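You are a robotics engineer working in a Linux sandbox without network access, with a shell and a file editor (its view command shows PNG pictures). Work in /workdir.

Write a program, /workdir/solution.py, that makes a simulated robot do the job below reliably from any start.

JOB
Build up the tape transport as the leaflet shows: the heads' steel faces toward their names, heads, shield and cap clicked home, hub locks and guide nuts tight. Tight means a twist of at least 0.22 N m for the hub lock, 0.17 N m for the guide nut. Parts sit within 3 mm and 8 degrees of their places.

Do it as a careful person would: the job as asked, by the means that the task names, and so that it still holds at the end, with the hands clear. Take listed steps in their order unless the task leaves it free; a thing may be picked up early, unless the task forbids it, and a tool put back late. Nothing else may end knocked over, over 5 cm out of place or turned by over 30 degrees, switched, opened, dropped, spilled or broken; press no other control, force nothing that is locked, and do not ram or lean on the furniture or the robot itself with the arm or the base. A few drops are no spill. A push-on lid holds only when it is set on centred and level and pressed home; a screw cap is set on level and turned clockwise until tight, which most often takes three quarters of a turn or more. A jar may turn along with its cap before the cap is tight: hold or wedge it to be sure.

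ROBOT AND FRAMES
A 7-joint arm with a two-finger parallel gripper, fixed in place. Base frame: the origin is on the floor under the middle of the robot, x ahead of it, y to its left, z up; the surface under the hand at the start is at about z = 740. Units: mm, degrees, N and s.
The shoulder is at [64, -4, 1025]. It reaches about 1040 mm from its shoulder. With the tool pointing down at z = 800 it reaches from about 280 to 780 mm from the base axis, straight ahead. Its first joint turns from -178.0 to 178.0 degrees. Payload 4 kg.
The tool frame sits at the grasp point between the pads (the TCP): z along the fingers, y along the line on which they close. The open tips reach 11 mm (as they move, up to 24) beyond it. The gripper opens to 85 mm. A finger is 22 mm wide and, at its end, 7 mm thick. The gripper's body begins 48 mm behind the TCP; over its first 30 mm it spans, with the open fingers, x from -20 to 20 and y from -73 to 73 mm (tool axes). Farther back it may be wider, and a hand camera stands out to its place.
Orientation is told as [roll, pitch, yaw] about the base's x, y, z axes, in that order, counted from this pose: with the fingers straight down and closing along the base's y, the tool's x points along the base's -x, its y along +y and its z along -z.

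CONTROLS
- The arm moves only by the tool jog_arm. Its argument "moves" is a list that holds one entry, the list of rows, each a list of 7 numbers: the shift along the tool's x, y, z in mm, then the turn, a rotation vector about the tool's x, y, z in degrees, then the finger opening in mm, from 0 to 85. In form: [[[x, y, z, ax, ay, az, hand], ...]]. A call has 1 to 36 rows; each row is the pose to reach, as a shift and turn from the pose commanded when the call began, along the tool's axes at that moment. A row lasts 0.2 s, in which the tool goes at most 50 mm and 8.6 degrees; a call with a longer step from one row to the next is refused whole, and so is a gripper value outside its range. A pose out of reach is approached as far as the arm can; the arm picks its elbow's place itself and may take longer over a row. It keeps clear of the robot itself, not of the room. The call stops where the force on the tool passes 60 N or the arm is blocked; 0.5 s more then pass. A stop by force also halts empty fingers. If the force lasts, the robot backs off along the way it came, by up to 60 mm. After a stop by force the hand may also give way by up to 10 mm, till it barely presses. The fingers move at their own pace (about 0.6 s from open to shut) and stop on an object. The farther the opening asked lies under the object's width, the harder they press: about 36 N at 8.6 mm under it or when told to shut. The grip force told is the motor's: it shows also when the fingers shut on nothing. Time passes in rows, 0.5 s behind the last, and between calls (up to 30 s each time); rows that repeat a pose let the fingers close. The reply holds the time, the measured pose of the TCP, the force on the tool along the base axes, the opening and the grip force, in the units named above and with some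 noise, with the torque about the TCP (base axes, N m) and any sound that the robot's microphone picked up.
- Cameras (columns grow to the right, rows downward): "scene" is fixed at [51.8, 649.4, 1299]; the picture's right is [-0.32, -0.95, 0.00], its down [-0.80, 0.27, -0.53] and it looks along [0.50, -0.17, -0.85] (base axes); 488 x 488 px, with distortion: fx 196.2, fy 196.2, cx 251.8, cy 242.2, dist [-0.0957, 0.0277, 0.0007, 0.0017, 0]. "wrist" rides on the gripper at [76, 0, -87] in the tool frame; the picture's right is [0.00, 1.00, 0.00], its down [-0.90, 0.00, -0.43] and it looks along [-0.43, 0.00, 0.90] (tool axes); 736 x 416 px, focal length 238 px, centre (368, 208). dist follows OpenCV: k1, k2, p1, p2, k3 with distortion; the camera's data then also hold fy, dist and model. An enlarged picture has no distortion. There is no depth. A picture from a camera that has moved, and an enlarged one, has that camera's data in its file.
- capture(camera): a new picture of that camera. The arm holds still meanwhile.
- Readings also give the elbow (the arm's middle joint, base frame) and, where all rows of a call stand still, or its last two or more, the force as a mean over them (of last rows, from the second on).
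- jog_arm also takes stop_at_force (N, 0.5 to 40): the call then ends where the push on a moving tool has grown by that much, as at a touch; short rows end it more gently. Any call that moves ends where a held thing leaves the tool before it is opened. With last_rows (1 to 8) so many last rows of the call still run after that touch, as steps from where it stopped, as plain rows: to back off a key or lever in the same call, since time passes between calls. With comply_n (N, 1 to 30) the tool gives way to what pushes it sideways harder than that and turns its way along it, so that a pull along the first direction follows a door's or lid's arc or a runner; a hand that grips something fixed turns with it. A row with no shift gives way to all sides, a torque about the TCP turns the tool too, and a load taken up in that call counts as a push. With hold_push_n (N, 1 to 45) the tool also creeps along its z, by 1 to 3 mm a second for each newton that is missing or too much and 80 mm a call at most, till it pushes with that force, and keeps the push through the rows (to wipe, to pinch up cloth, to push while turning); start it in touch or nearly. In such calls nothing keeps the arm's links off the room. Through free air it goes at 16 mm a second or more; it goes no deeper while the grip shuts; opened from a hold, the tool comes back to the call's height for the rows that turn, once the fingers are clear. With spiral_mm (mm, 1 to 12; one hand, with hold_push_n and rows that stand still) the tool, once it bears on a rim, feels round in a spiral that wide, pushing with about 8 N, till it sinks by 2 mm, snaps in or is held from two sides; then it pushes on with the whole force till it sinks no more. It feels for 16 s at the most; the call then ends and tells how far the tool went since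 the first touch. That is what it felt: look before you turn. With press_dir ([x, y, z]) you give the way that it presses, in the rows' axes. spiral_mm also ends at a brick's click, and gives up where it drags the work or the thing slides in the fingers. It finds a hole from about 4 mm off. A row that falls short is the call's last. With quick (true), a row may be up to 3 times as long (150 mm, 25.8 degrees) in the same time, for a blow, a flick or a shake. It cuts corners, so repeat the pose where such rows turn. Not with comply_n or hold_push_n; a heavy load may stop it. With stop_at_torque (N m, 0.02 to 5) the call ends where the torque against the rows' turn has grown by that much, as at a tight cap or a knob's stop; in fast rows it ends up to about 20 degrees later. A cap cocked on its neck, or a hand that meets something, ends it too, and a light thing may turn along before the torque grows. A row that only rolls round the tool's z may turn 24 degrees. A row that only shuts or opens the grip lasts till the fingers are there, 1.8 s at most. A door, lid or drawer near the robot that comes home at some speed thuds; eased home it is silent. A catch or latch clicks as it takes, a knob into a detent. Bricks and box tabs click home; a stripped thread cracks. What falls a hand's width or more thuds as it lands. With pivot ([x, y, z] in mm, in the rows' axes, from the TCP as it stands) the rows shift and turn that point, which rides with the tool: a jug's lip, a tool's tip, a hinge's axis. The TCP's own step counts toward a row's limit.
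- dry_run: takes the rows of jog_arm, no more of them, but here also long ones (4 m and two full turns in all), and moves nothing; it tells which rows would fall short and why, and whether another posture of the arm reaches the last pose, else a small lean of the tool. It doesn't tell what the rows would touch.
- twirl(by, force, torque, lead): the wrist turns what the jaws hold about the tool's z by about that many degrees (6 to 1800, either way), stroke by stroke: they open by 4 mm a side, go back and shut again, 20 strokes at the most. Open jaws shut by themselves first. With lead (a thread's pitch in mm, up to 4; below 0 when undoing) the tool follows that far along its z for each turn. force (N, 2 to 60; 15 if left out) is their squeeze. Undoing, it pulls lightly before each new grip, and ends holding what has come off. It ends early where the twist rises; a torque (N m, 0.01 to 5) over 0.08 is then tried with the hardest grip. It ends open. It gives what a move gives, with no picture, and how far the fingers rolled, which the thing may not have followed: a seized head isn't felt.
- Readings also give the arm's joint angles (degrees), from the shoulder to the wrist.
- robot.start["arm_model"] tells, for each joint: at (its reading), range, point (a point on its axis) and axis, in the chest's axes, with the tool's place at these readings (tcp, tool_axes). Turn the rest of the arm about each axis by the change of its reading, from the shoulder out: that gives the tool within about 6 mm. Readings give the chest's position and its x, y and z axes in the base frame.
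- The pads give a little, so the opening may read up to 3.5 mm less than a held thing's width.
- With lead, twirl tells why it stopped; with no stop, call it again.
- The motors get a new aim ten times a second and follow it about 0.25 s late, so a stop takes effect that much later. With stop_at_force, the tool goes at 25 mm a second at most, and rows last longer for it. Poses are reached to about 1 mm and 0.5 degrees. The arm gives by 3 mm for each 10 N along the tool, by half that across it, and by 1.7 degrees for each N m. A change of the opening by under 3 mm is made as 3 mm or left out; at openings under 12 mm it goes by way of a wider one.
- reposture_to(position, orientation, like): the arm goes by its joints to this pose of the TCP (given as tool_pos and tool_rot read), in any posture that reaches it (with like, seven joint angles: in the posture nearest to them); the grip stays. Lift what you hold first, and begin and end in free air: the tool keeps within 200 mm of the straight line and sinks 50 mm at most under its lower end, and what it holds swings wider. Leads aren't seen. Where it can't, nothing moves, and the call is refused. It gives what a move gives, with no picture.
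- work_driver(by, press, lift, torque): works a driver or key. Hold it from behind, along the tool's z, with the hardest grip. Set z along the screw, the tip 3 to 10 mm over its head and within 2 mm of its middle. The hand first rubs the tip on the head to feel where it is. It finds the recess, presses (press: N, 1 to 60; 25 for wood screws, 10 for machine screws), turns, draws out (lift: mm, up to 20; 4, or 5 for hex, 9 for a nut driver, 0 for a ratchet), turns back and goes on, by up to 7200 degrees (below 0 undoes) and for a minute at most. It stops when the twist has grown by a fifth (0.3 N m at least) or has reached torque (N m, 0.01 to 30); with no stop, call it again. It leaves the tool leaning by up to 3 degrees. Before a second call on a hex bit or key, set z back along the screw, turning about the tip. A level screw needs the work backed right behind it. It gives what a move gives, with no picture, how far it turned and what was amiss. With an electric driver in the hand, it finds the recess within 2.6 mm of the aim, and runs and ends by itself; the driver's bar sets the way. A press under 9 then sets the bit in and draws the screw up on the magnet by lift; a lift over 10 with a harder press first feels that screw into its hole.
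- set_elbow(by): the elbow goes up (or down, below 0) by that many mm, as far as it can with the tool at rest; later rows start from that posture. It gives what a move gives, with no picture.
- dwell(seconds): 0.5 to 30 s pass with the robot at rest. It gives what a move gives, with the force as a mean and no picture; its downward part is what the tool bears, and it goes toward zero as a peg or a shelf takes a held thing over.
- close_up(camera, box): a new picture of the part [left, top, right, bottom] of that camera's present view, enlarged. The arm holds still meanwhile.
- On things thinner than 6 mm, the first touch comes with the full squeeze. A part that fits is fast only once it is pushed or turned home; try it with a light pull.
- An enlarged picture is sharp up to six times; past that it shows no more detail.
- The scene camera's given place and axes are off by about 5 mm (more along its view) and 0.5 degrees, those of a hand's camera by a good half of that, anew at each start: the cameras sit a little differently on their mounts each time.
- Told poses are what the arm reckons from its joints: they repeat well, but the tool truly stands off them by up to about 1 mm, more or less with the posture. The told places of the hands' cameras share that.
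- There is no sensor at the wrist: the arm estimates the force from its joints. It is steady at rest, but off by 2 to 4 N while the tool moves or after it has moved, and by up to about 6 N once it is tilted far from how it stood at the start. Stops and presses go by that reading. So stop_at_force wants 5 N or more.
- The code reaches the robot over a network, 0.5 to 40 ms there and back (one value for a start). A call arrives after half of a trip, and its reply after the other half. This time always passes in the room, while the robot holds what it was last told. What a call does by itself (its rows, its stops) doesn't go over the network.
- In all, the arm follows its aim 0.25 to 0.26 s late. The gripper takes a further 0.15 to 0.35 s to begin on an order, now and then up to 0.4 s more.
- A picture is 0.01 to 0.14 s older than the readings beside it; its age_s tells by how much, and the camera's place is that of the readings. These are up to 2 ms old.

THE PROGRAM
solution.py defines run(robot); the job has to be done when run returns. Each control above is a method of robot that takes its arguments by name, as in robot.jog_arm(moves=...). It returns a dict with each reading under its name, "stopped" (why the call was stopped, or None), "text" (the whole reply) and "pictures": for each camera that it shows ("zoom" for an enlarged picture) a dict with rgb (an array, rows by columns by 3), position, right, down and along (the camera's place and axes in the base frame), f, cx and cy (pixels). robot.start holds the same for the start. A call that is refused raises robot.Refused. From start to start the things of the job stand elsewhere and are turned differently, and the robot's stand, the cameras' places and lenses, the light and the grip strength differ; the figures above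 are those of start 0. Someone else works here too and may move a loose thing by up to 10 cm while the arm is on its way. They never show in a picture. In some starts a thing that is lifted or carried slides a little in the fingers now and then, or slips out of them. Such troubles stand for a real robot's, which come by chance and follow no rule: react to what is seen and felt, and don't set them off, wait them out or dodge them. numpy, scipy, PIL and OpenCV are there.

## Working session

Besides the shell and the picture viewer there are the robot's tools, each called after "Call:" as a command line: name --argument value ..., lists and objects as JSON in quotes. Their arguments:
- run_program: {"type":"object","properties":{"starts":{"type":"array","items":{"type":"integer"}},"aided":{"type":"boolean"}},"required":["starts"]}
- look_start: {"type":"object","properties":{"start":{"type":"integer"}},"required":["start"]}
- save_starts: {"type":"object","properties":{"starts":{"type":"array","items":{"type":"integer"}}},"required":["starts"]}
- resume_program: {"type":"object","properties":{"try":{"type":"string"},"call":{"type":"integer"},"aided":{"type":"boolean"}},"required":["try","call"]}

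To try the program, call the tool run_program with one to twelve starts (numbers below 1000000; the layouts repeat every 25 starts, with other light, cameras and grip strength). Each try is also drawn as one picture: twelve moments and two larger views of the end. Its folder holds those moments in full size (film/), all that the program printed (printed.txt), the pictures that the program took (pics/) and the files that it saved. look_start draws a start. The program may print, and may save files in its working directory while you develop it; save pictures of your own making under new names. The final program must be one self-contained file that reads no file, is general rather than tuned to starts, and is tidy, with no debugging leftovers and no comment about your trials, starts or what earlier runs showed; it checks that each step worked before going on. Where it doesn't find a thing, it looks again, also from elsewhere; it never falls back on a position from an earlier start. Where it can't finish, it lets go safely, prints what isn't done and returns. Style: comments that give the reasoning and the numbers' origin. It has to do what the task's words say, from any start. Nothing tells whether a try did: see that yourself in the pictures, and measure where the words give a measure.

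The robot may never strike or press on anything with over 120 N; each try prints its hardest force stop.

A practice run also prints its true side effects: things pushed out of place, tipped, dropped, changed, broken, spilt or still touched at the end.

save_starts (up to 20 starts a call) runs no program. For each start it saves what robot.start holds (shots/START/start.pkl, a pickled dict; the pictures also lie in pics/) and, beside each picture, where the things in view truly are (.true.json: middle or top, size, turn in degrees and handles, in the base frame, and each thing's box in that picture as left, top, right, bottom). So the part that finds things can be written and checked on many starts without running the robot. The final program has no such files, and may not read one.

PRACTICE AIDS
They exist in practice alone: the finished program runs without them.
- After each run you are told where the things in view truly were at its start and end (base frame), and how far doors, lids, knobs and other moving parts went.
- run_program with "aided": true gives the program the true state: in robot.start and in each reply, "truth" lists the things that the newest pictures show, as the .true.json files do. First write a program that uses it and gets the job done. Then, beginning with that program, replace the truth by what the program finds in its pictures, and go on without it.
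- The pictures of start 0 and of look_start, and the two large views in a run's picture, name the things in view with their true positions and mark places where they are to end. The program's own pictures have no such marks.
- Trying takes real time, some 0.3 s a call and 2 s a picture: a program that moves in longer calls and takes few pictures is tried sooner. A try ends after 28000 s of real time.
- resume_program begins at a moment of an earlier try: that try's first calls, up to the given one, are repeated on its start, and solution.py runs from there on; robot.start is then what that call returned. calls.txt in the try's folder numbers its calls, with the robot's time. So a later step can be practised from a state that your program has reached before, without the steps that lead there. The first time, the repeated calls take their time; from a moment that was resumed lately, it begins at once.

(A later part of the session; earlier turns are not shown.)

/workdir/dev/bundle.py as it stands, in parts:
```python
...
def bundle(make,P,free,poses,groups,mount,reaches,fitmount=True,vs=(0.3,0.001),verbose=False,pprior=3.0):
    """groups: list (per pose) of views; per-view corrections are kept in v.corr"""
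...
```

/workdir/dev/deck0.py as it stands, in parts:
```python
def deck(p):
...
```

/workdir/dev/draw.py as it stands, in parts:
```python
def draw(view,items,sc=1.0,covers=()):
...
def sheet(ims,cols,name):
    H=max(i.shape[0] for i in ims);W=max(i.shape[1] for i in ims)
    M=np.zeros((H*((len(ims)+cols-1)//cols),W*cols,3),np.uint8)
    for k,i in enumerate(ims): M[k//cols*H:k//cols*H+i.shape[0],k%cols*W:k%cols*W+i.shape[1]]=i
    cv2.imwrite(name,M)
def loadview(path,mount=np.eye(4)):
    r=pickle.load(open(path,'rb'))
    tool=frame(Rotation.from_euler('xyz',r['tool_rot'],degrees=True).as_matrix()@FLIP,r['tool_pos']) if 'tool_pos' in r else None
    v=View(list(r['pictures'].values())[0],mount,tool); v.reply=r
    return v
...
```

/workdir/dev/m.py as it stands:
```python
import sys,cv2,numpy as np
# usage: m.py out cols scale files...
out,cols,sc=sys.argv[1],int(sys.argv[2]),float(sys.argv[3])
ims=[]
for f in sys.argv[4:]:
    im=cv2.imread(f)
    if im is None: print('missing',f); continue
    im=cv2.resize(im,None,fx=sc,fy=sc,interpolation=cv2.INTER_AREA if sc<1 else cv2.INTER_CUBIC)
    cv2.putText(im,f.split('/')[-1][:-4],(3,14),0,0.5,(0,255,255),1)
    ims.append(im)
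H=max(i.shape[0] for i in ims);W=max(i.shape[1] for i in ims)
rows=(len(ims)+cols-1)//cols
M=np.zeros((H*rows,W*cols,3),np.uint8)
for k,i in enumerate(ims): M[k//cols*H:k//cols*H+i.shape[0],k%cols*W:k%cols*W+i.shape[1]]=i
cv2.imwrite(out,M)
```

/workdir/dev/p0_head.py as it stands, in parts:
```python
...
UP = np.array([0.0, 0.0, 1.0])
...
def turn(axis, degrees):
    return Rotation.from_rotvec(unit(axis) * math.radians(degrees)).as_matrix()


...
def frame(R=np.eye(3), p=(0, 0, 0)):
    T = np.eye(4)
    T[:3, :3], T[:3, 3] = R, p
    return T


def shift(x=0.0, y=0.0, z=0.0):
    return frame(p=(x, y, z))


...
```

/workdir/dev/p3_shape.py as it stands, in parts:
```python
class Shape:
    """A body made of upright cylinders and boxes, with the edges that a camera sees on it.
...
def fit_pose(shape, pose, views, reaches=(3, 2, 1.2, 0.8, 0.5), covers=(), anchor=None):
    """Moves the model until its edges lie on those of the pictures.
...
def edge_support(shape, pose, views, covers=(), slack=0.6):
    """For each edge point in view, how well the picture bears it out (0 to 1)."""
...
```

View /workdir/view/a.png

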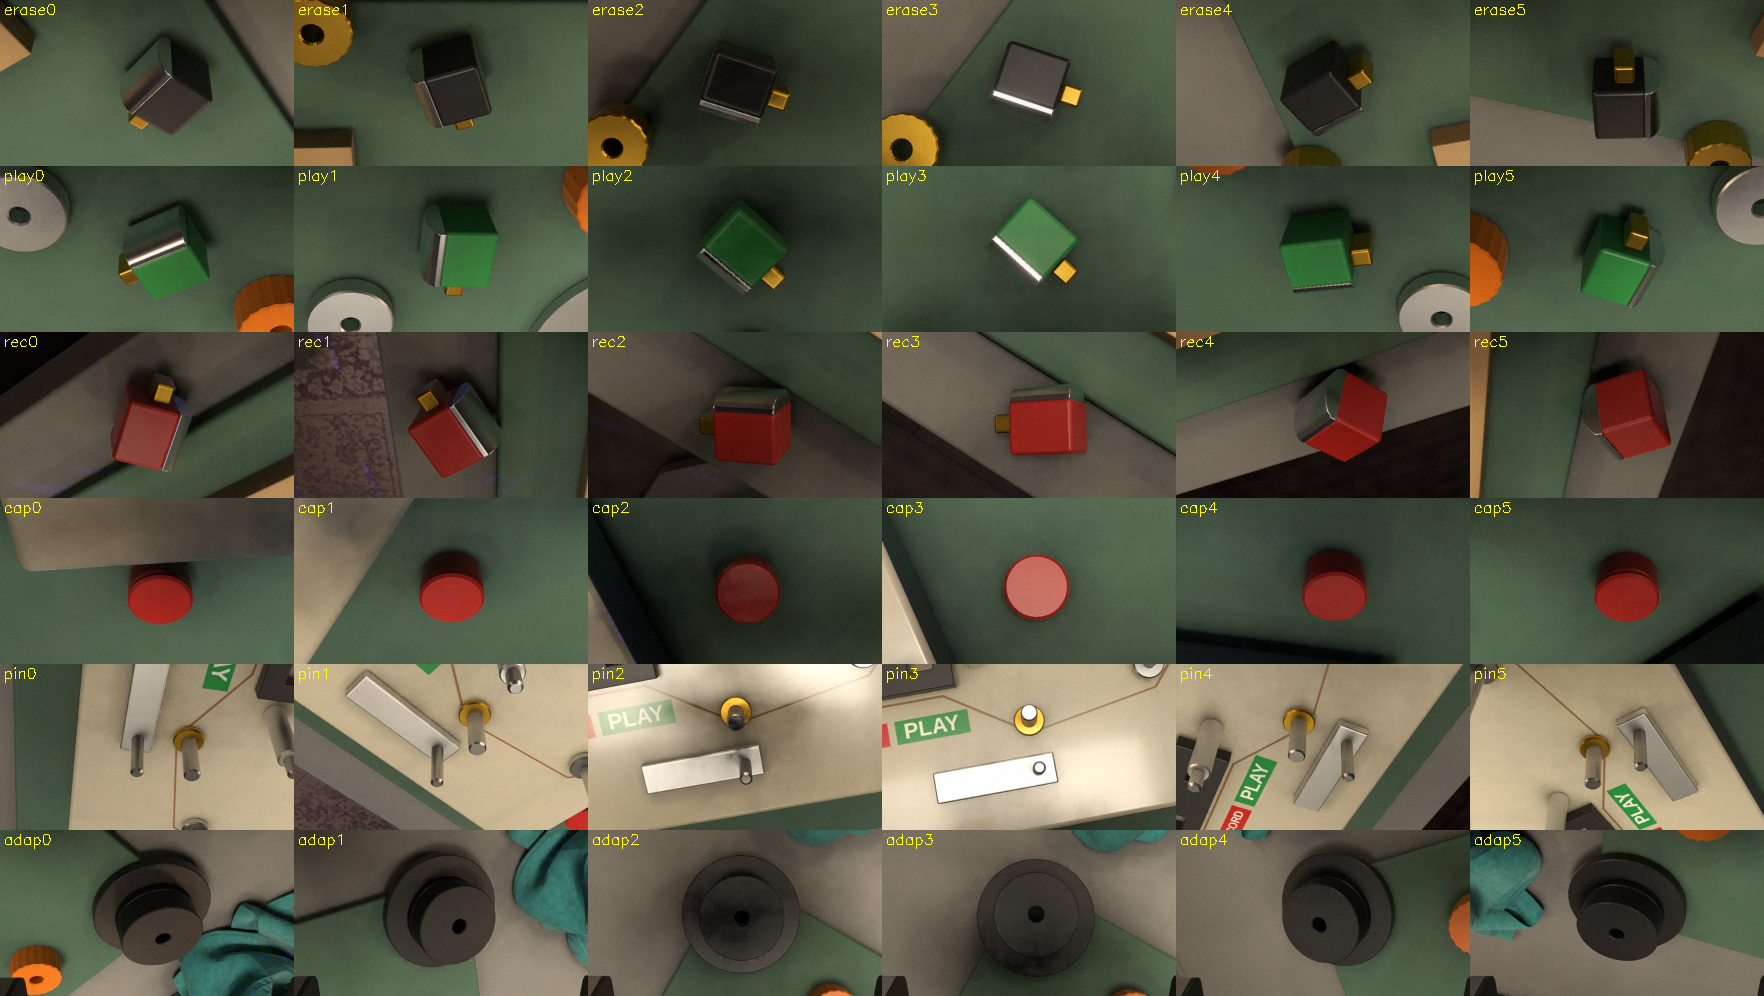

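```bash
cd /workdir && python - <<'EOF'
import cv2,numpy as np
ims=[]
for n in ['play0','play1','play3','play5','erase5','erase3','rec1','rec4']:
    im=cv2.imread(f'runs/011_start3/{n}.png'); ims.append(cv2.resize(im[58:358,218:518],None,fx=1.4,fy=1.4,interpolation=cv2.INTER_CUBIC))
cv2.imwrite('view/a.png',np.vstack([np.hstack(ims[:4]),np.hstack(ims[4:])]))
EOF
```

```text
(no output)
```

View /workdir/view/a.png

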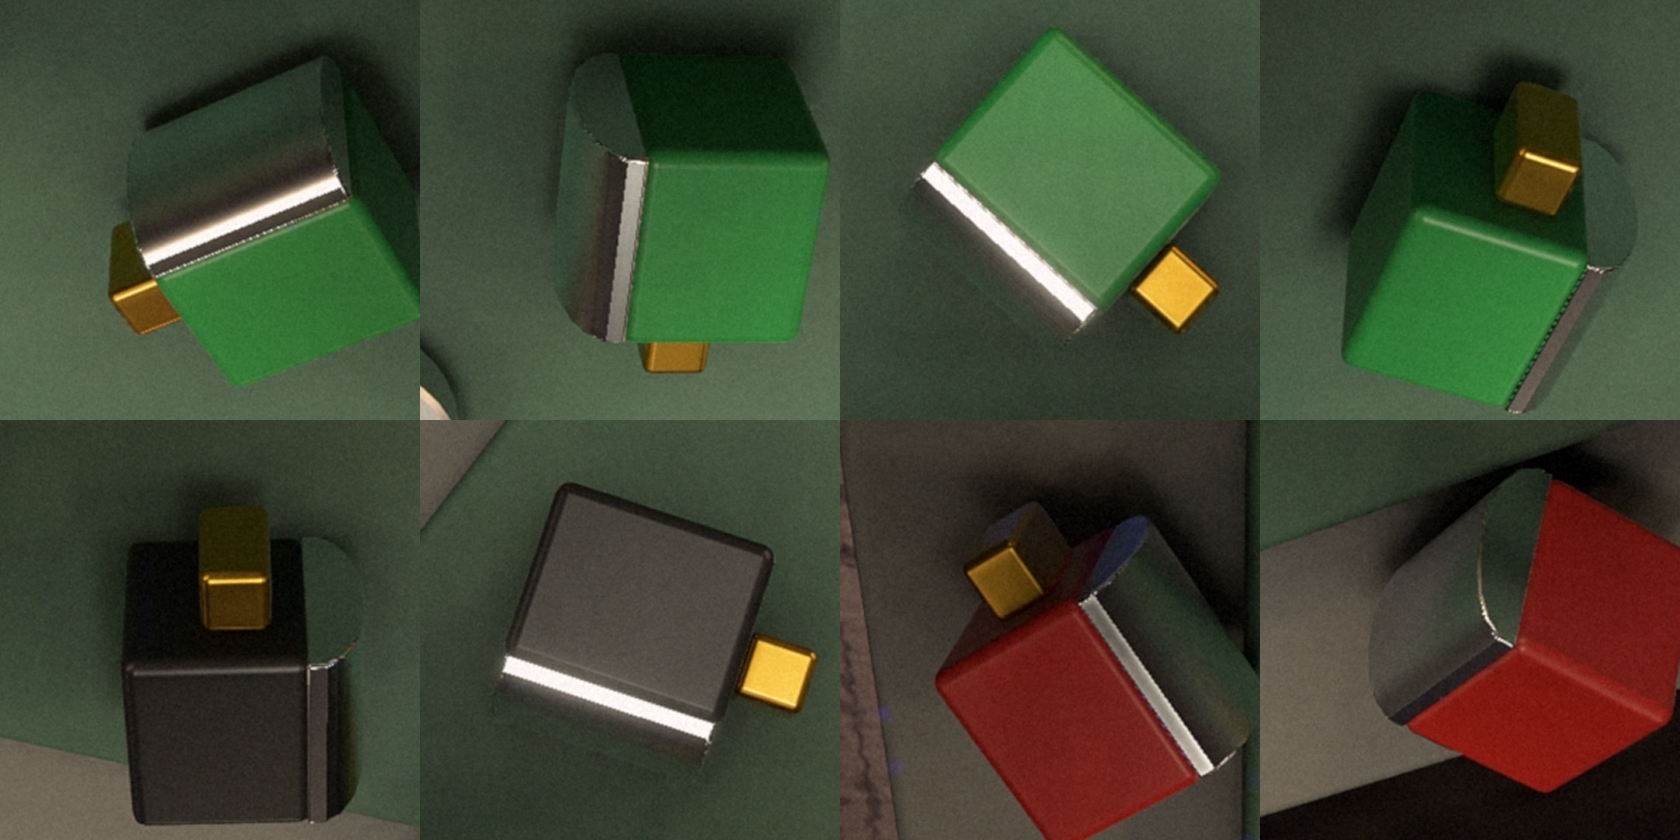

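```bash
cd /workdir && cat > dev/lib0.py <<'EOF'
for f in ['p0_head','p1_arm','p2_cam','p3_shape','draw','bundle','deck0']: exec(open(f'/workdir/dev/{f}.py').read())
EOF
cat > dev/t.py <<'EOF'
exec(open('dev/lib0.py').read())
fit=pickle.load(open('dev/deckfit.pkl','rb')); P=[f for f in fit if isinstance(f,dict)][0] if not isinstance(fit,dict) else fit
print({k:round(float(v),1) for k,v in P.items()})
P['rh']=27
V=[loadview(f'runs/011_start3/pin{k}.pkl') for k in range(6)]
D=frame(turn(UP,-45),[424,410,788])
P2,poses,mount=bundle(deck,P,[],[D],[V],np.eye(4),[4,4,4,3,3,3,2,2,2,1.5,1.5,1,1,0.7,0.7])
print(vec(mount),vec(poses[0]))
P2,poses,mount=bundle(deck,P,['rh','lh','rr','ch','cch','lx0','lx1','ld'],poses,[V],mount,[3,2,2,1.5,1.5,1,1,0.7,0.7,.5,.5])
print(vec(mount),vec(poses[0])); print({k:round(float(P2[k]),2) for k in ['rh','lh','rr','ch','cch','lx0','lx1','ld']})
pickle.dump(mount,open('dev/mount3.pkl','wb'))
sheet([draw(v,[(deck(P2),poses[0])]) for v in V[:2]+V[4:]],2,'view/a.png')
EOF
python dev/t.py
```

```text
{'sx': 100.3, 'sy': 66.1, 'scr': 10.3, 'sch': 3.1, 'sr': 3.9, 'sh': 51.1, 'gx': 148.1, 'gy': -49.9, 'gcr': 7.9, 'gch': 3.9, 'gr': 2.9, 'gh': 47.3, 'hx': -10.0, 'px': 70.1, 'py': -30.0, 'pr': 5.1, 'ph': 35.3, 'ppr': 3.0, 'pph': 43.2, 'cx': 82.1, 'cy': -68.1, 'ccr': 7.6, 'cch': 3.9, 'cr': 3.9, 'ch': 35.6, 'rx': 82.1, 'ry': -94.1, 'rr': 2.9, 'lh': 4.8, 'rh': 30.3, 'W': 179.2, 'H': 124.2, 'T': 31.7, 'hw': 58.0, 'hy': -30.1, 'hd': 13.9, 'hh': 7.9, 'lx0': 29.7, 'lx1': 90.4, 'ld': 7.3, 'pcr': 49.3, 'hp': 42.1, 'kw': 6.5, 'kd': 4.1, 'ky': -30.2, 'nw': 19.2, 'ny': -62.3, 'nd': 6.1}
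[-2.23  0.13 -2.82  0.37 -0.23  0.19] [425.09 410.98 788.91   0.44   0.02 -45.16]
[-3.05  0.49 -2.99  0.45 -0.04 -0.1 ] [424.44 411.   788.9    0.47   0.04 -44.85]
{'rh': 26.66, 'lh': 5.14, 'rr': 2.94, 'ch': 35.98, 'cch': 4.08, 'lx0': 29.75, 'lx1': 90.4, 'ld': 7.31}
```

View /workdir/view/a.png

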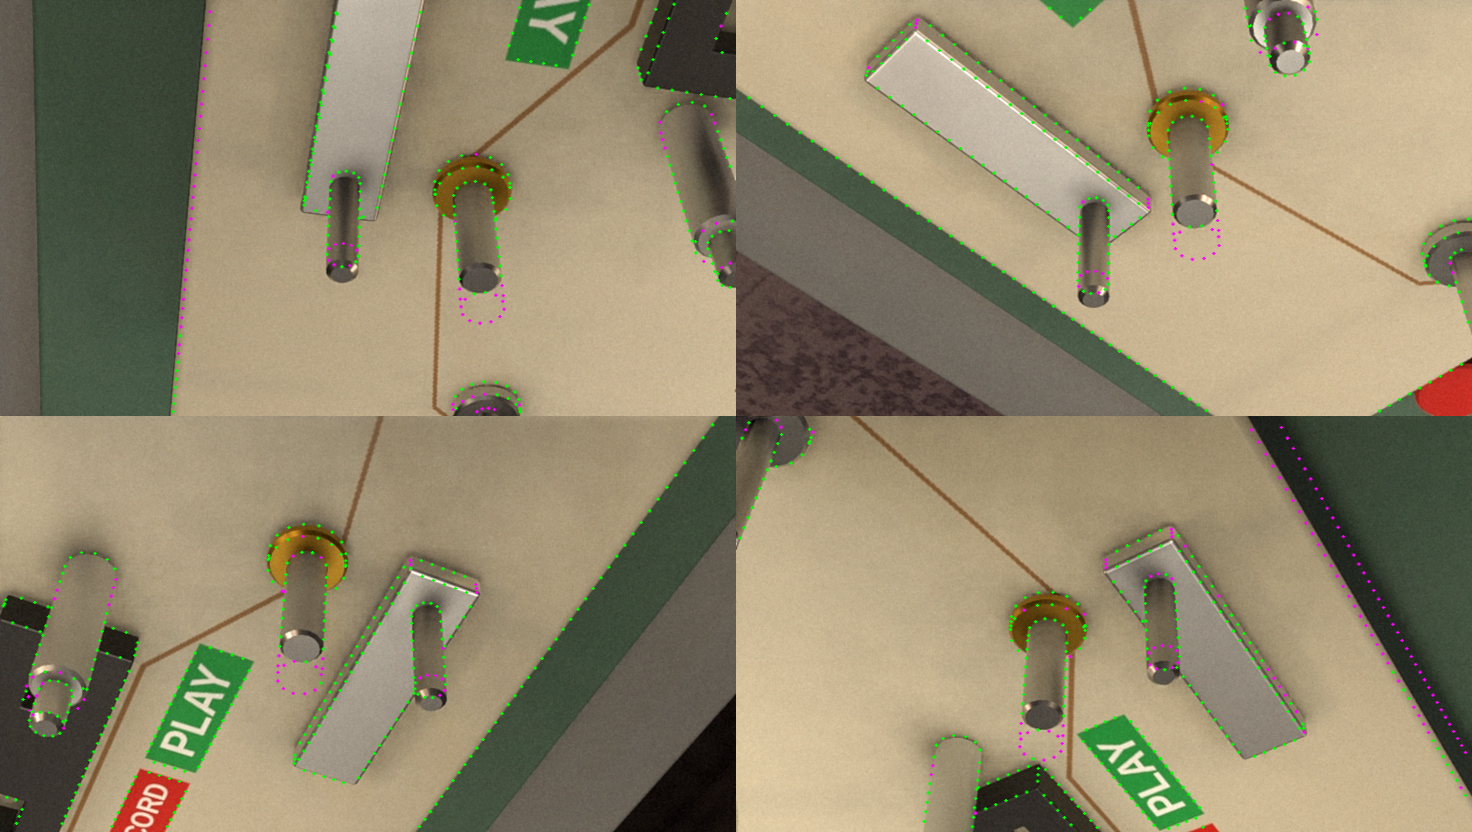

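```bash
cd /workdir && cat > dev/t.py <<'EOF'
exec(open('dev/lib0.py').read())
fit=pickle.load(open('dev/deckfit.pkl','rb')); P=[f for f in fit if isinstance(f,dict)][0] if not isinstance(fit,dict) else fit
P.update(rh=30.3,ch=27,T=39.5,lh=5)
import os
def L(n,m=np.eye(4)): return [loadview(f'runs/011_start3/{n}{k}.pkl',m) for k in range(6) if os.path.exists(f'runs/011_start3/{n}{k}.pkl')]
V=L('pin')+[loadview(f'runs/006_start3/{n}.pkl') for n in ('deck_l','deck_mid','deck_r','deck_sp','deck_top')]
D=frame(turn(UP,-45),[424,410,788])
P2,poses,mount=bundle(deck,P,[],[D],[V],np.eye(4),[4,4,4,3,3,3,2,2,2,1.5,1.5,1,1,0.7,0.7])
print(vec(mount),vec(poses[0]))
P2,poses,mount=bundle(deck,P,['rh','lh','rr','ch','T'],poses,[V],mount,[3,2,2,1.5,1.5,1,1,0.7,0.7,.5,.5])
print(vec(mount),vec(poses[0])); print({k:round(float(P2[k]),2) for k in ['rh','lh','rr','ch','T']})
pickle.dump(mount,open('dev/mount3.pkl','wb'))
def rnd(p): 
    return Shape(rounds=[(0,0,p['r'],0,p['h'])],rings=[(0,0,p['b'],p['h'])],pitch=1.5)
M={
'reel':(lambda p:Shape(rounds=[(0,0,p['r'],0,p['h1']),(0,0,p['r2'],p['h1'],p['h'])],rings=[(0,0,p['b'],p['h'])]),dict(r=45,h1=6,r2=15,h=20,b=4.6),[672,297,748]),
'adap':(lambda p:Shape(rounds=[(0,0,p['r'],0,p['h1']),(0,0,p['r2'],p['h1'],p['h2']),(0,0,p['r3'],p['h2'],p['h'])],rings=[(0,0,p['b'],p['h'])]),dict(r=38,h1=5,r2=26,h2=15,r3=24,h=30,b=4.6),[220,802,748]),
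'lock':(rnd,dict(r=15.5,h=16,b=4.4),[261,726,748]),
'flange':(rnd,dict(r=16,h=8,b=3.7),[213,631,748]),
'sleeve':(rnd,dict(r=10,h=16,b=3.7),[197,565,748]),
'nut':(rnd,dict(r=12.3,h=13,b=3.5),[41,643,748]),
'roller':(lambda p:Shape(rounds=[(0,0,p['r'],0,p['h'])],rings=[(0,0,p['b'],p['h']),(0,0,p['b2'],p['h'])],pitch=1.5),dict(r=17.5,h=16,b=3.6,b2=8),[665,108,748]),
'cap':(lambda p:Shape(rounds=[(0,0,p['r'],0,p['h'])],pitch=1.5),dict(r=10,h=12),[513,193,748]),
}
ims=[]
for n,(mk,p,c) in M.items():
    V=L(n,mount); T=fit_pose(mk(p),frame(p=c),V,(5,4,3,2))
    p,(T,),_=bundle(mk,p,list(p),[T],[V],mount,[3,2,2,1.5,1.5,1,1,.7,.7,.5,.5],fitmount=False,pprior=1)
    print(n,len(V),vec(T),{k:round(float(v),2) for k,v in p.items()})
    ims+=[draw(V[k],[(mk(p),T)])[:,118:618] for k in (0,-1)]
sheet(ims,4,'view/a.png')
EOF
python dev/t.py
```

```text
[-3.22 -0.38 -3.11  0.28  0.    0.09] [424.66 411.07 788.46   0.16  -0.05 -44.92]
[-3.31 -0.25 -3.24  0.3   0.02  0.1 ] [424.69 411.06 788.5    0.17  -0.04 -44.93]
{'rh': 30.26, 'lh': 4.88, 'rr': 2.94, 'ch': 27.58, 'T': 44.12}
reel 6 [672.39 297.8  745.69   0.04   0.05  -0.  ] {'r': 44.42, 'h1': 9.15, 'r2': 15.35, 'h': 23.06, 'b': 4.87}
adap 6 [221.1  802.66 750.4    0.08   0.59   0.01] {'r': 37.77, 'h1': 6.66, 'r2': 24.74, 'h2': 12.98, 'r3': 24.65, 'h': 28.54, 'b': 4.8}
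lock 6 [262.07 726.37 750.21  -0.22   0.02   0.01] {'r': 16.04, 'h': 14.57, 'b': 4.3}
flange 6 [213.58 631.59 747.86   0.14  -0.15  -0.  ] {'r': 15.47, 'h': 8.44, 'b': 4.01}
sleeve 6 [197.39 566.   748.88   0.    -0.15   0.  ] {'r': 10.54, 'h': 14.82, 'b': 3.4}
nut 6 [ 40.85 644.44 748.51   0.71  -0.04  -0.01] {'r': 11.99, 'h': 13.3, 'b': 3.91}
roller 6 [665.99 109.04 749.04  -0.01  -0.11  -0.  ] {'r': 18.01, 'h': 14.78, 'b': 3.43, 'b2': 7.6}
cap 6 [513.44 193.15 748.45  -0.89  -0.51  -0.05] {'r': 10.94, 'h': 11.82}
```

View /workdir/view/a.png

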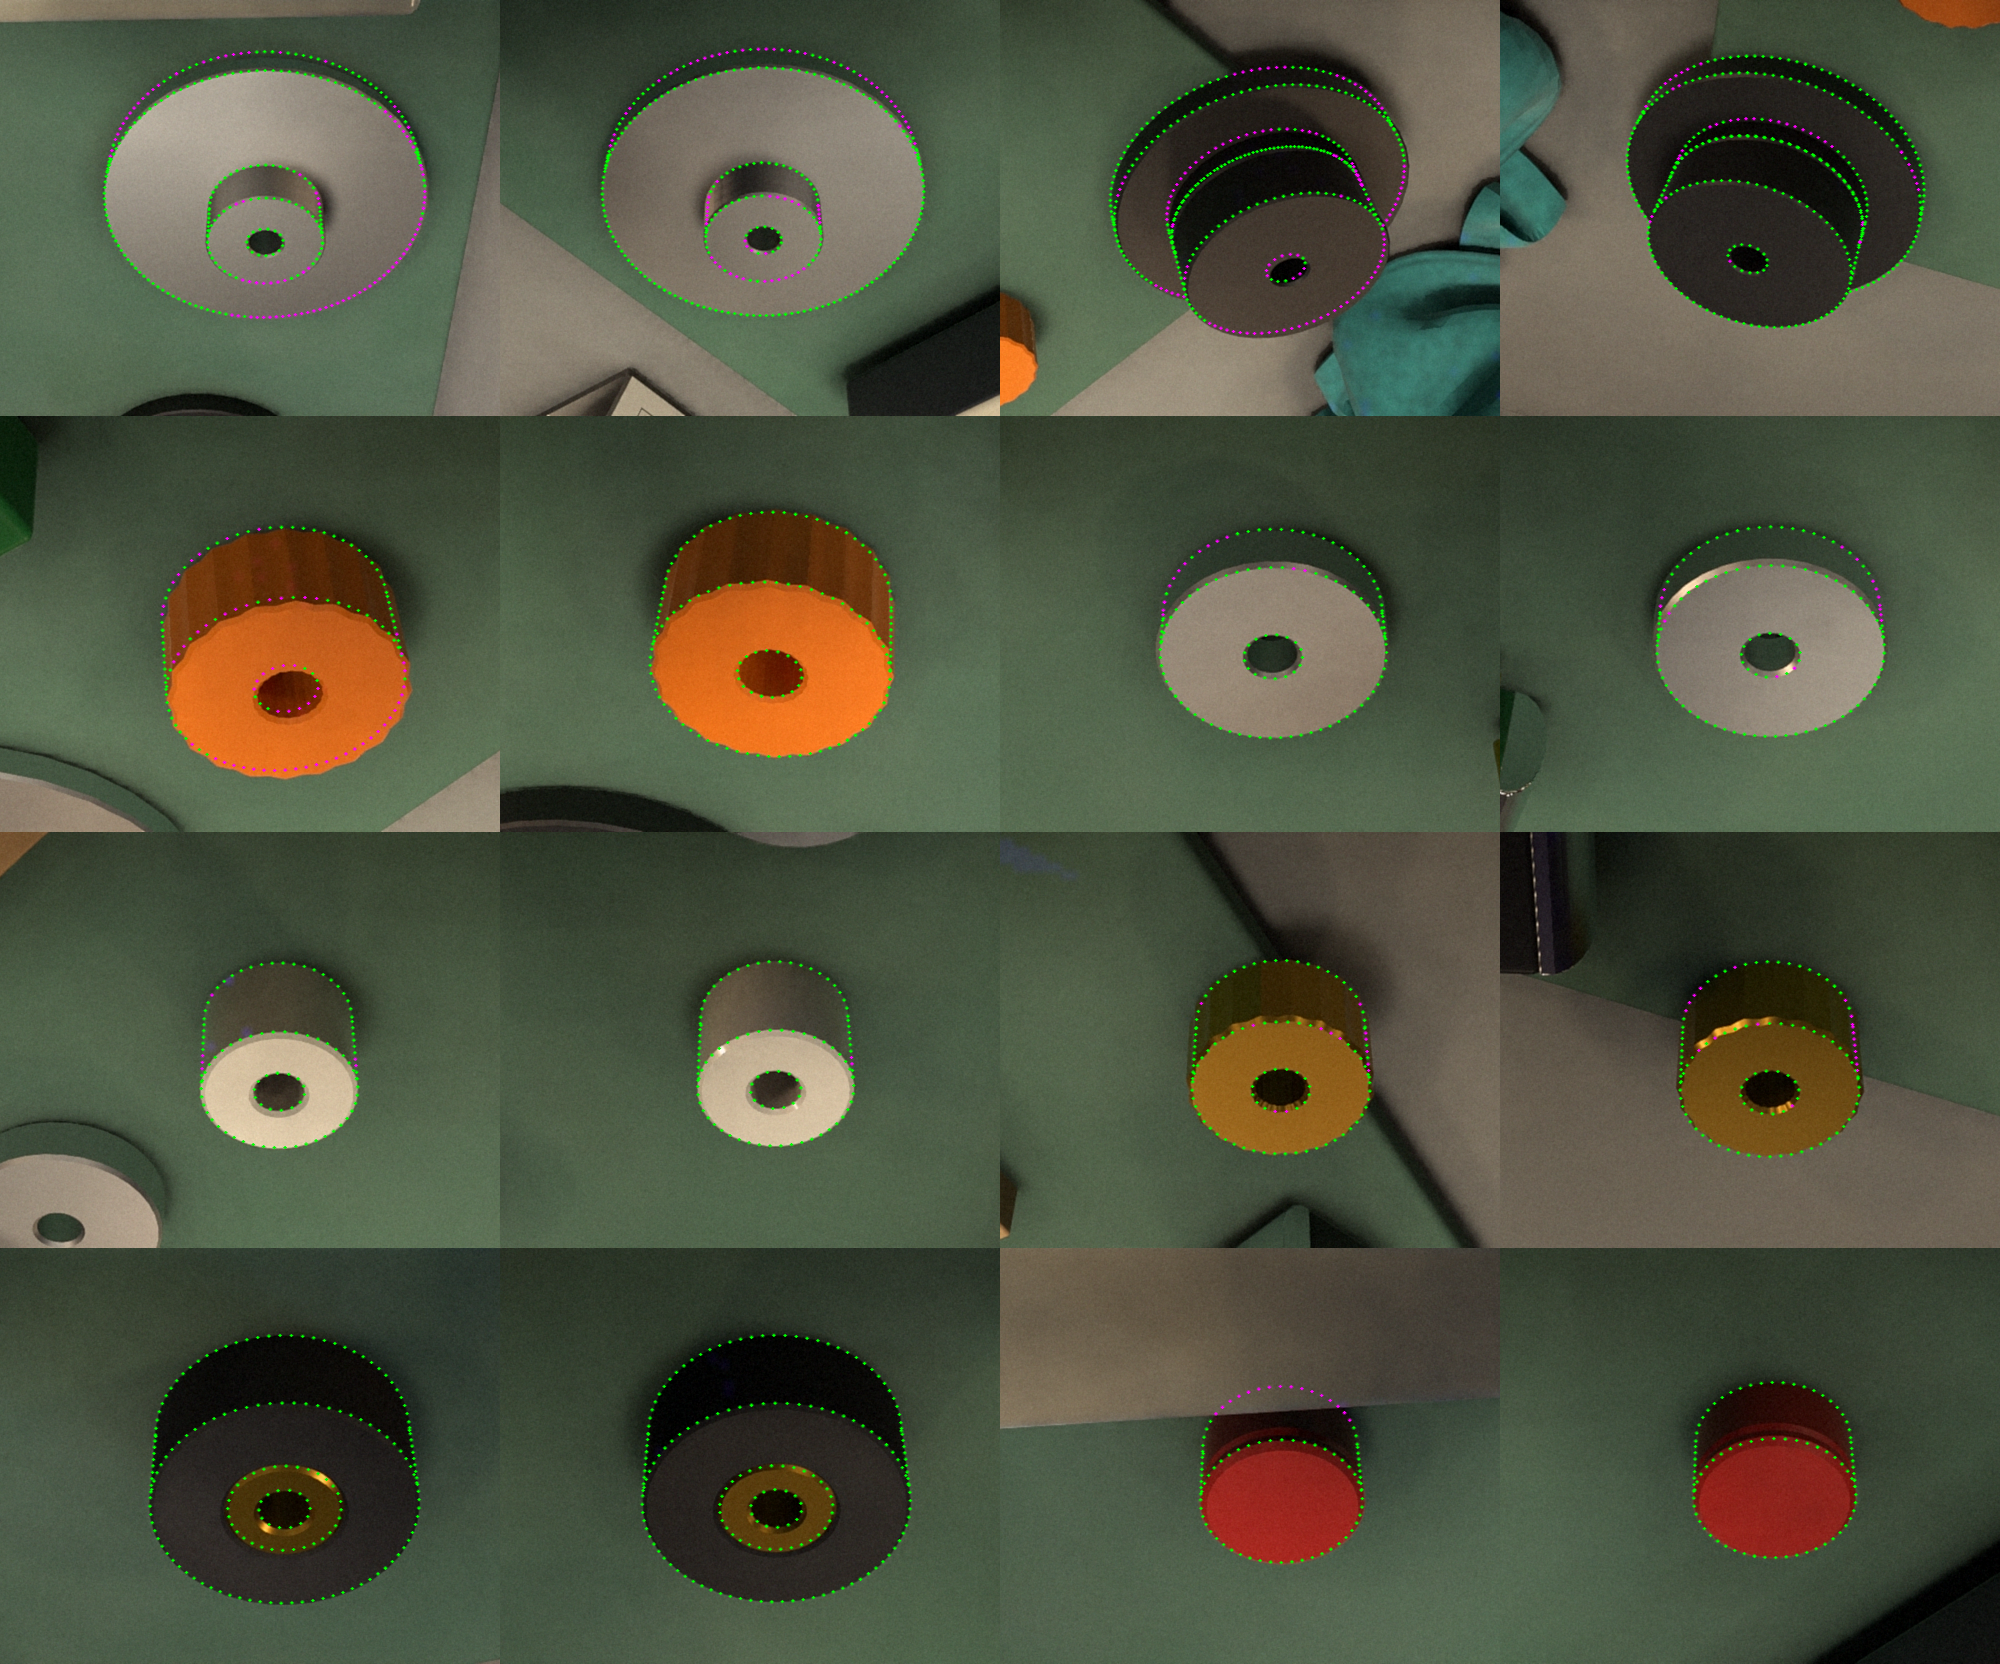

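```bash
cd /workdir && cat > dev/t.py <<'EOF'
exec(open('dev/lib0.py').read())
import os
mount=pickle.load(open('dev/mount3.pkl','rb'))
def L(n,m=mount): return [loadview(f'runs/011_start3/{n}{k}.pkl',m) for k in range(6) if os.path.exists(f'runs/011_start3/{n}{k}.pkl')]
head=lambda p:Shape(boxes=[(-p['w'],p['w'],p['y0'],p['y1'],0,p['h']),(-p['pw'],p['pw'],-p['pd'],p['pd'],-p['pl'],0),(-p['sw'],p['sw'],p['sy'],p['y0'],0,p['h'])],pitch=1.5)
hp=dict(w=10,y0=-6,y1=12,h=21,pw=6,pd=3.5,pl=8,sw=9.8,sy=-8.5)
ims=[]
for n,c in (('erase',[90,658,758]),('play',[227,677,758])):
    V=L(n); best=[]
    for s in (90,-90):
        for yaw in range(0,360,20):
            T=frame(turn(UP,yaw)@turn([0,1,0],s),c)@shift(0,0,-6.5)
            T=fit_pose(head(hp),T,V[1:5:2]+V[4:],(5,3,2))
            best.append((edge_support(head(hp),T,V).mean(),T))
    best.sort(key=lambda b:-b[0]); print([round(b[0],2) for b in best[:8]])
    p,(T,),_=bundle(head,hp,list(hp),[best[0][1]],[V],mount,[2,2,1.5,1.5,1,1,.7,.7,.5,.5],fitmount=False,pprior=1)
    print(n,vec(T),{k:round(float(v),2) for k,v in p.items()})
    ims+=[draw(V[k],[(head(p),T)])[:,168:568] for k in (0,1,3,5)]
sheet(ims,4,'view/a.png'); ims=[]
sh=lambda p:Shape(boxes=[(-p['w'],p['w'],-p['d'],p['d'],0,p['h'])],rings=[(s*p['x'],p['y'],p['b'],p['h']) for s in(-1,1)])
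rk=lambda p:Shape(boxes=[(-p['w'],p['w'],-p['d'],p['d'],0,p['h'])],panels=[(s*p['x']-p['a'],s*p['x']+p['a'],-p['b'],p['b'],p['h']) for s in(-1,0,1)])
for n,mk,p0,c in (('shield',sh,dict(w=80,d=17,h=12,x=70,y=0,b=3.4),[593,40,748]),('rack',rk,dict(w=85,d=18,h=12,x=60,a=6.5,b=4.1),[130,570,748])):
    V=L(n); best=[]
    for yaw in range(0,180,10):
        T=fit_pose(mk(p0),frame(turn(UP,yaw),c),V[1:5:2]+V[4:],(12,8,5,3,2))
        best.append((edge_support(mk(p0),T,V).mean(),T))
    best.sort(key=lambda b:-b[0]); print([round(b[0],2) for b in best[:8]])
    p,(T,),_=bundle(mk,p0,list(p0),[best[0][1]],[V],mount,[4,4,3,3,2,2,1.5,1.5,1,1,.7,.7,.5,.5],fitmount=False,pprior=1)
    print(n,vec(T),{k:round(float(v),2) for k,v in p.items()})
    ims+=[draw(V[k],[(mk(p),T)]) for k in (1,4)]
sheet(ims,2,'view/b.png')
EOF
python dev/t.py; python dev/m.py view/a.png 1 0.7 view/a.png view/b.png
```

```text
[np.float64(0.49), np.float64(0.49), np.float64(0.32), np.float64(0.31), np.float64(0.3), np.float64(0.26), np.float64(0.25), np.float64(0.25)]
erase [ 97.14 656.04 758.45 -20.72 -87.93 -20.51] {'w': 9.85, 'y0': -6.41, 'y1': 10.96, 'h': 20.68, 'pw': 5.76, 'pd': 3.08, 'pl': 7.19, 'sw': 9.75, 'sy': -8.21}
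[np.float64(0.42), np.float64(0.42), np.float64(0.42), np.float64(0.31), np.float64(0.27), np.float64(0.24), np.float64(0.24), np.float64(0.23)]
play [231.57 672.27 757.84 -46.71 -81.48 -47.46] {'w': 9.78, 'y0': -6.77, 'y1': 10.64, 'h': 21.04, 'pw': 5.49, 'pd': 2.89, 'pl': 7.31, 'sw': 10.29, 'sy': -8.23}
[np.float64(0.56), np.float64(0.56), np.float64(0.16), np.float64(0.1), np.float64(0.05), np.float64(0.05), np.float64(0.04), np.float64(0.03)]
shield [593.9   41.07 748.2   -0.15  -0.21 126.95] {'w': 80.0, 'd': 16.83, 'h': 11.49, 'x': 70.18, 'y': 0.07, 'b': 3.58}
[np.float64(0.05), np.float64(0.05), np.float64(0.05), np.float64(0.04), np.float64(0.04), np.float64(0.04), np.float64(0.04), np.float64(0.03)]
rack [133.6  565.81 750.99  -2.64  -3.5  153.64] {'w': 83.63, 'd': 18.32, 'h': 8.36, 'x': 63.75, 'a': 9.64, 'b': 1.17}
```

View /workdir/view/a.png

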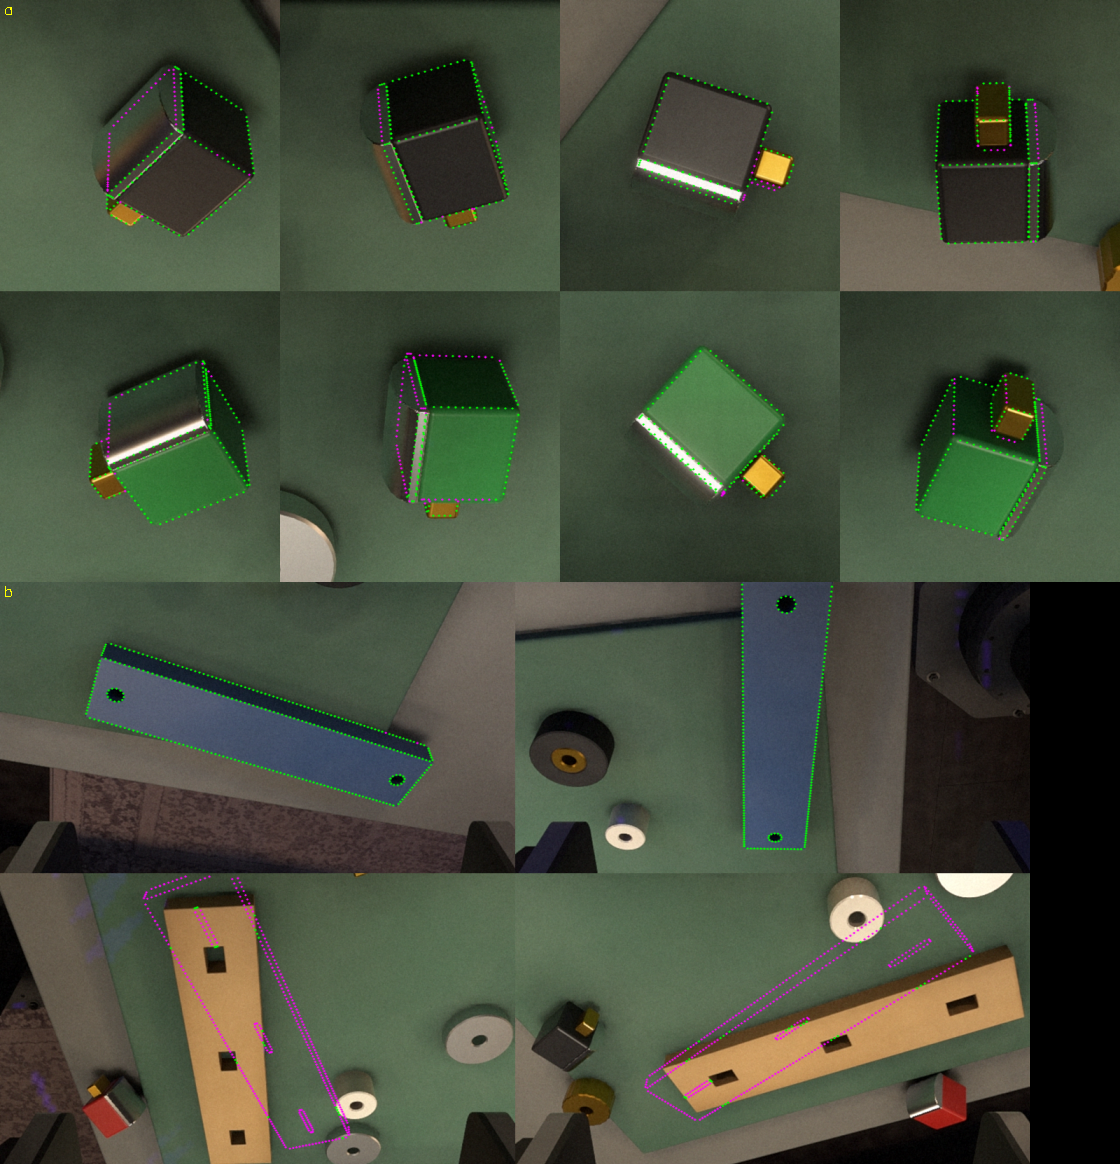

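```bash
cd /workdir && cat > dev/t.py <<'EOF'
exec(open('dev/lib0.py').read())
import os
mount=pickle.load(open('dev/mount3.pkl','rb'))
def L(n,m=mount): return [loadview(f'runs/011_start3/{n}{k}.pkl',m) for k in range(6) if os.path.exists(f'runs/011_start3/{n}{k}.pkl')]
head=lambda p:Shape(boxes=[(-p['w'],p['w'],p['y0'],p['y1'],0,p['h']),(-p['pw'],p['pw'],-p['pd'],p['pd'],-p['pl'],0)],pitch=1.2)
ims=[]
G=[L('erase'),L('play')]
Ts=[frame(Rotation.from_rotvec(r,degrees=True).as_matrix(),p) for p,r in (([97.14,656.04,758.45],[-20.72,-87.93,-20.51]),([231.57,672.27,757.84],[-46.71,-81.48,-47.46]))]
for hp in (dict(w=10,y0=-6,y1=12,h=22,pw=6,pd=3.5,pl=7),dict(w=10,y0=-7,y1=11,h=21,pw=6,pd=3.5,pl=8)):
    p,T,_=bundle(head,hp,list(hp),Ts,G,mount,[1.5,1.5,1,1,1,1,.7,.7,.5,.5,.4,.4],fitmount=False,pprior=1,vs=(1.0,0.003))
    print([vec(t) for t in T],{k:round(float(v),2) for k,v in p.items()})
for V,t in zip(G,T): ims+=[draw(V[k],[(head(p),t)],1.5)[120:520,350:750] for k in (0,1,3,5)]
sheet(ims,4,'view/a.png'); ims=[]
rk=lambda p:Shape(boxes=[(-p['w'],p['w'],-p['d'],p['d'],0,p['h'])],panels=[(s*p['x']-p['a'],s*p['x']+p['a'],-p['b'],p['b'],p['h']) for s in(-1,0,1)])
V=L('rack'); p0=dict(w=85,d=18,h=12,x=60,a=6.5,b=4.1)
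v=V[4]; px=np.array([[835-515,1043-873]])/0.7; d=v.ray(px)[0]; c=v.pose[:3,3]+d*(760-v.pose[2,3])/d[2]
T=fit_pose(rk(p0),frame(turn(UP,-45),[*c[:2],748]),V,(5,3,2))
p,(T,),_=bundle(rk,p0,list(p0),[T],[V],mount,[4,4,3,3,2,2,1.5,1.5,1,1,.7,.7,.5,.5],fitmount=False,pprior=1)
print(vec(T),{k:round(float(v),2) for k,v in p.items()},edge_support(rk(p),T,V).mean())
EOF
python dev/t.py
```

```text
[array([ 97.13, 656.49, 758.57, -20.64, -89.6 , -20.69]), array([231.65, 672.3 , 758.27, -47.29, -80.81, -46.93])] {'w': 9.62, 'y0': -6.88, 'y1': 10.56, 'h': 20.95, 'pw': 5.33, 'pd': 2.94, 'pl': 7.33}
[array([ 96.97, 656.45, 758.43, -20.97, -88.5 , -20.21]), array([231.58, 672.34, 758.31, -47.12, -80.98, -47.06])] {'w': 9.73, 'y0': -6.8, 'y1': 10.64, 'h': 20.82, 'pw': 5.44, 'pd': 2.91, 'pl': 7.41}
[131.33 541.63 748.9   -0.03  -0.22 -44.9 ] {'w': 84.9, 'd': 17.95, 'h': 9.53, 'x': 60.02, 'a': 6.62, 'b': 4.17} 0.8534448096743121
```

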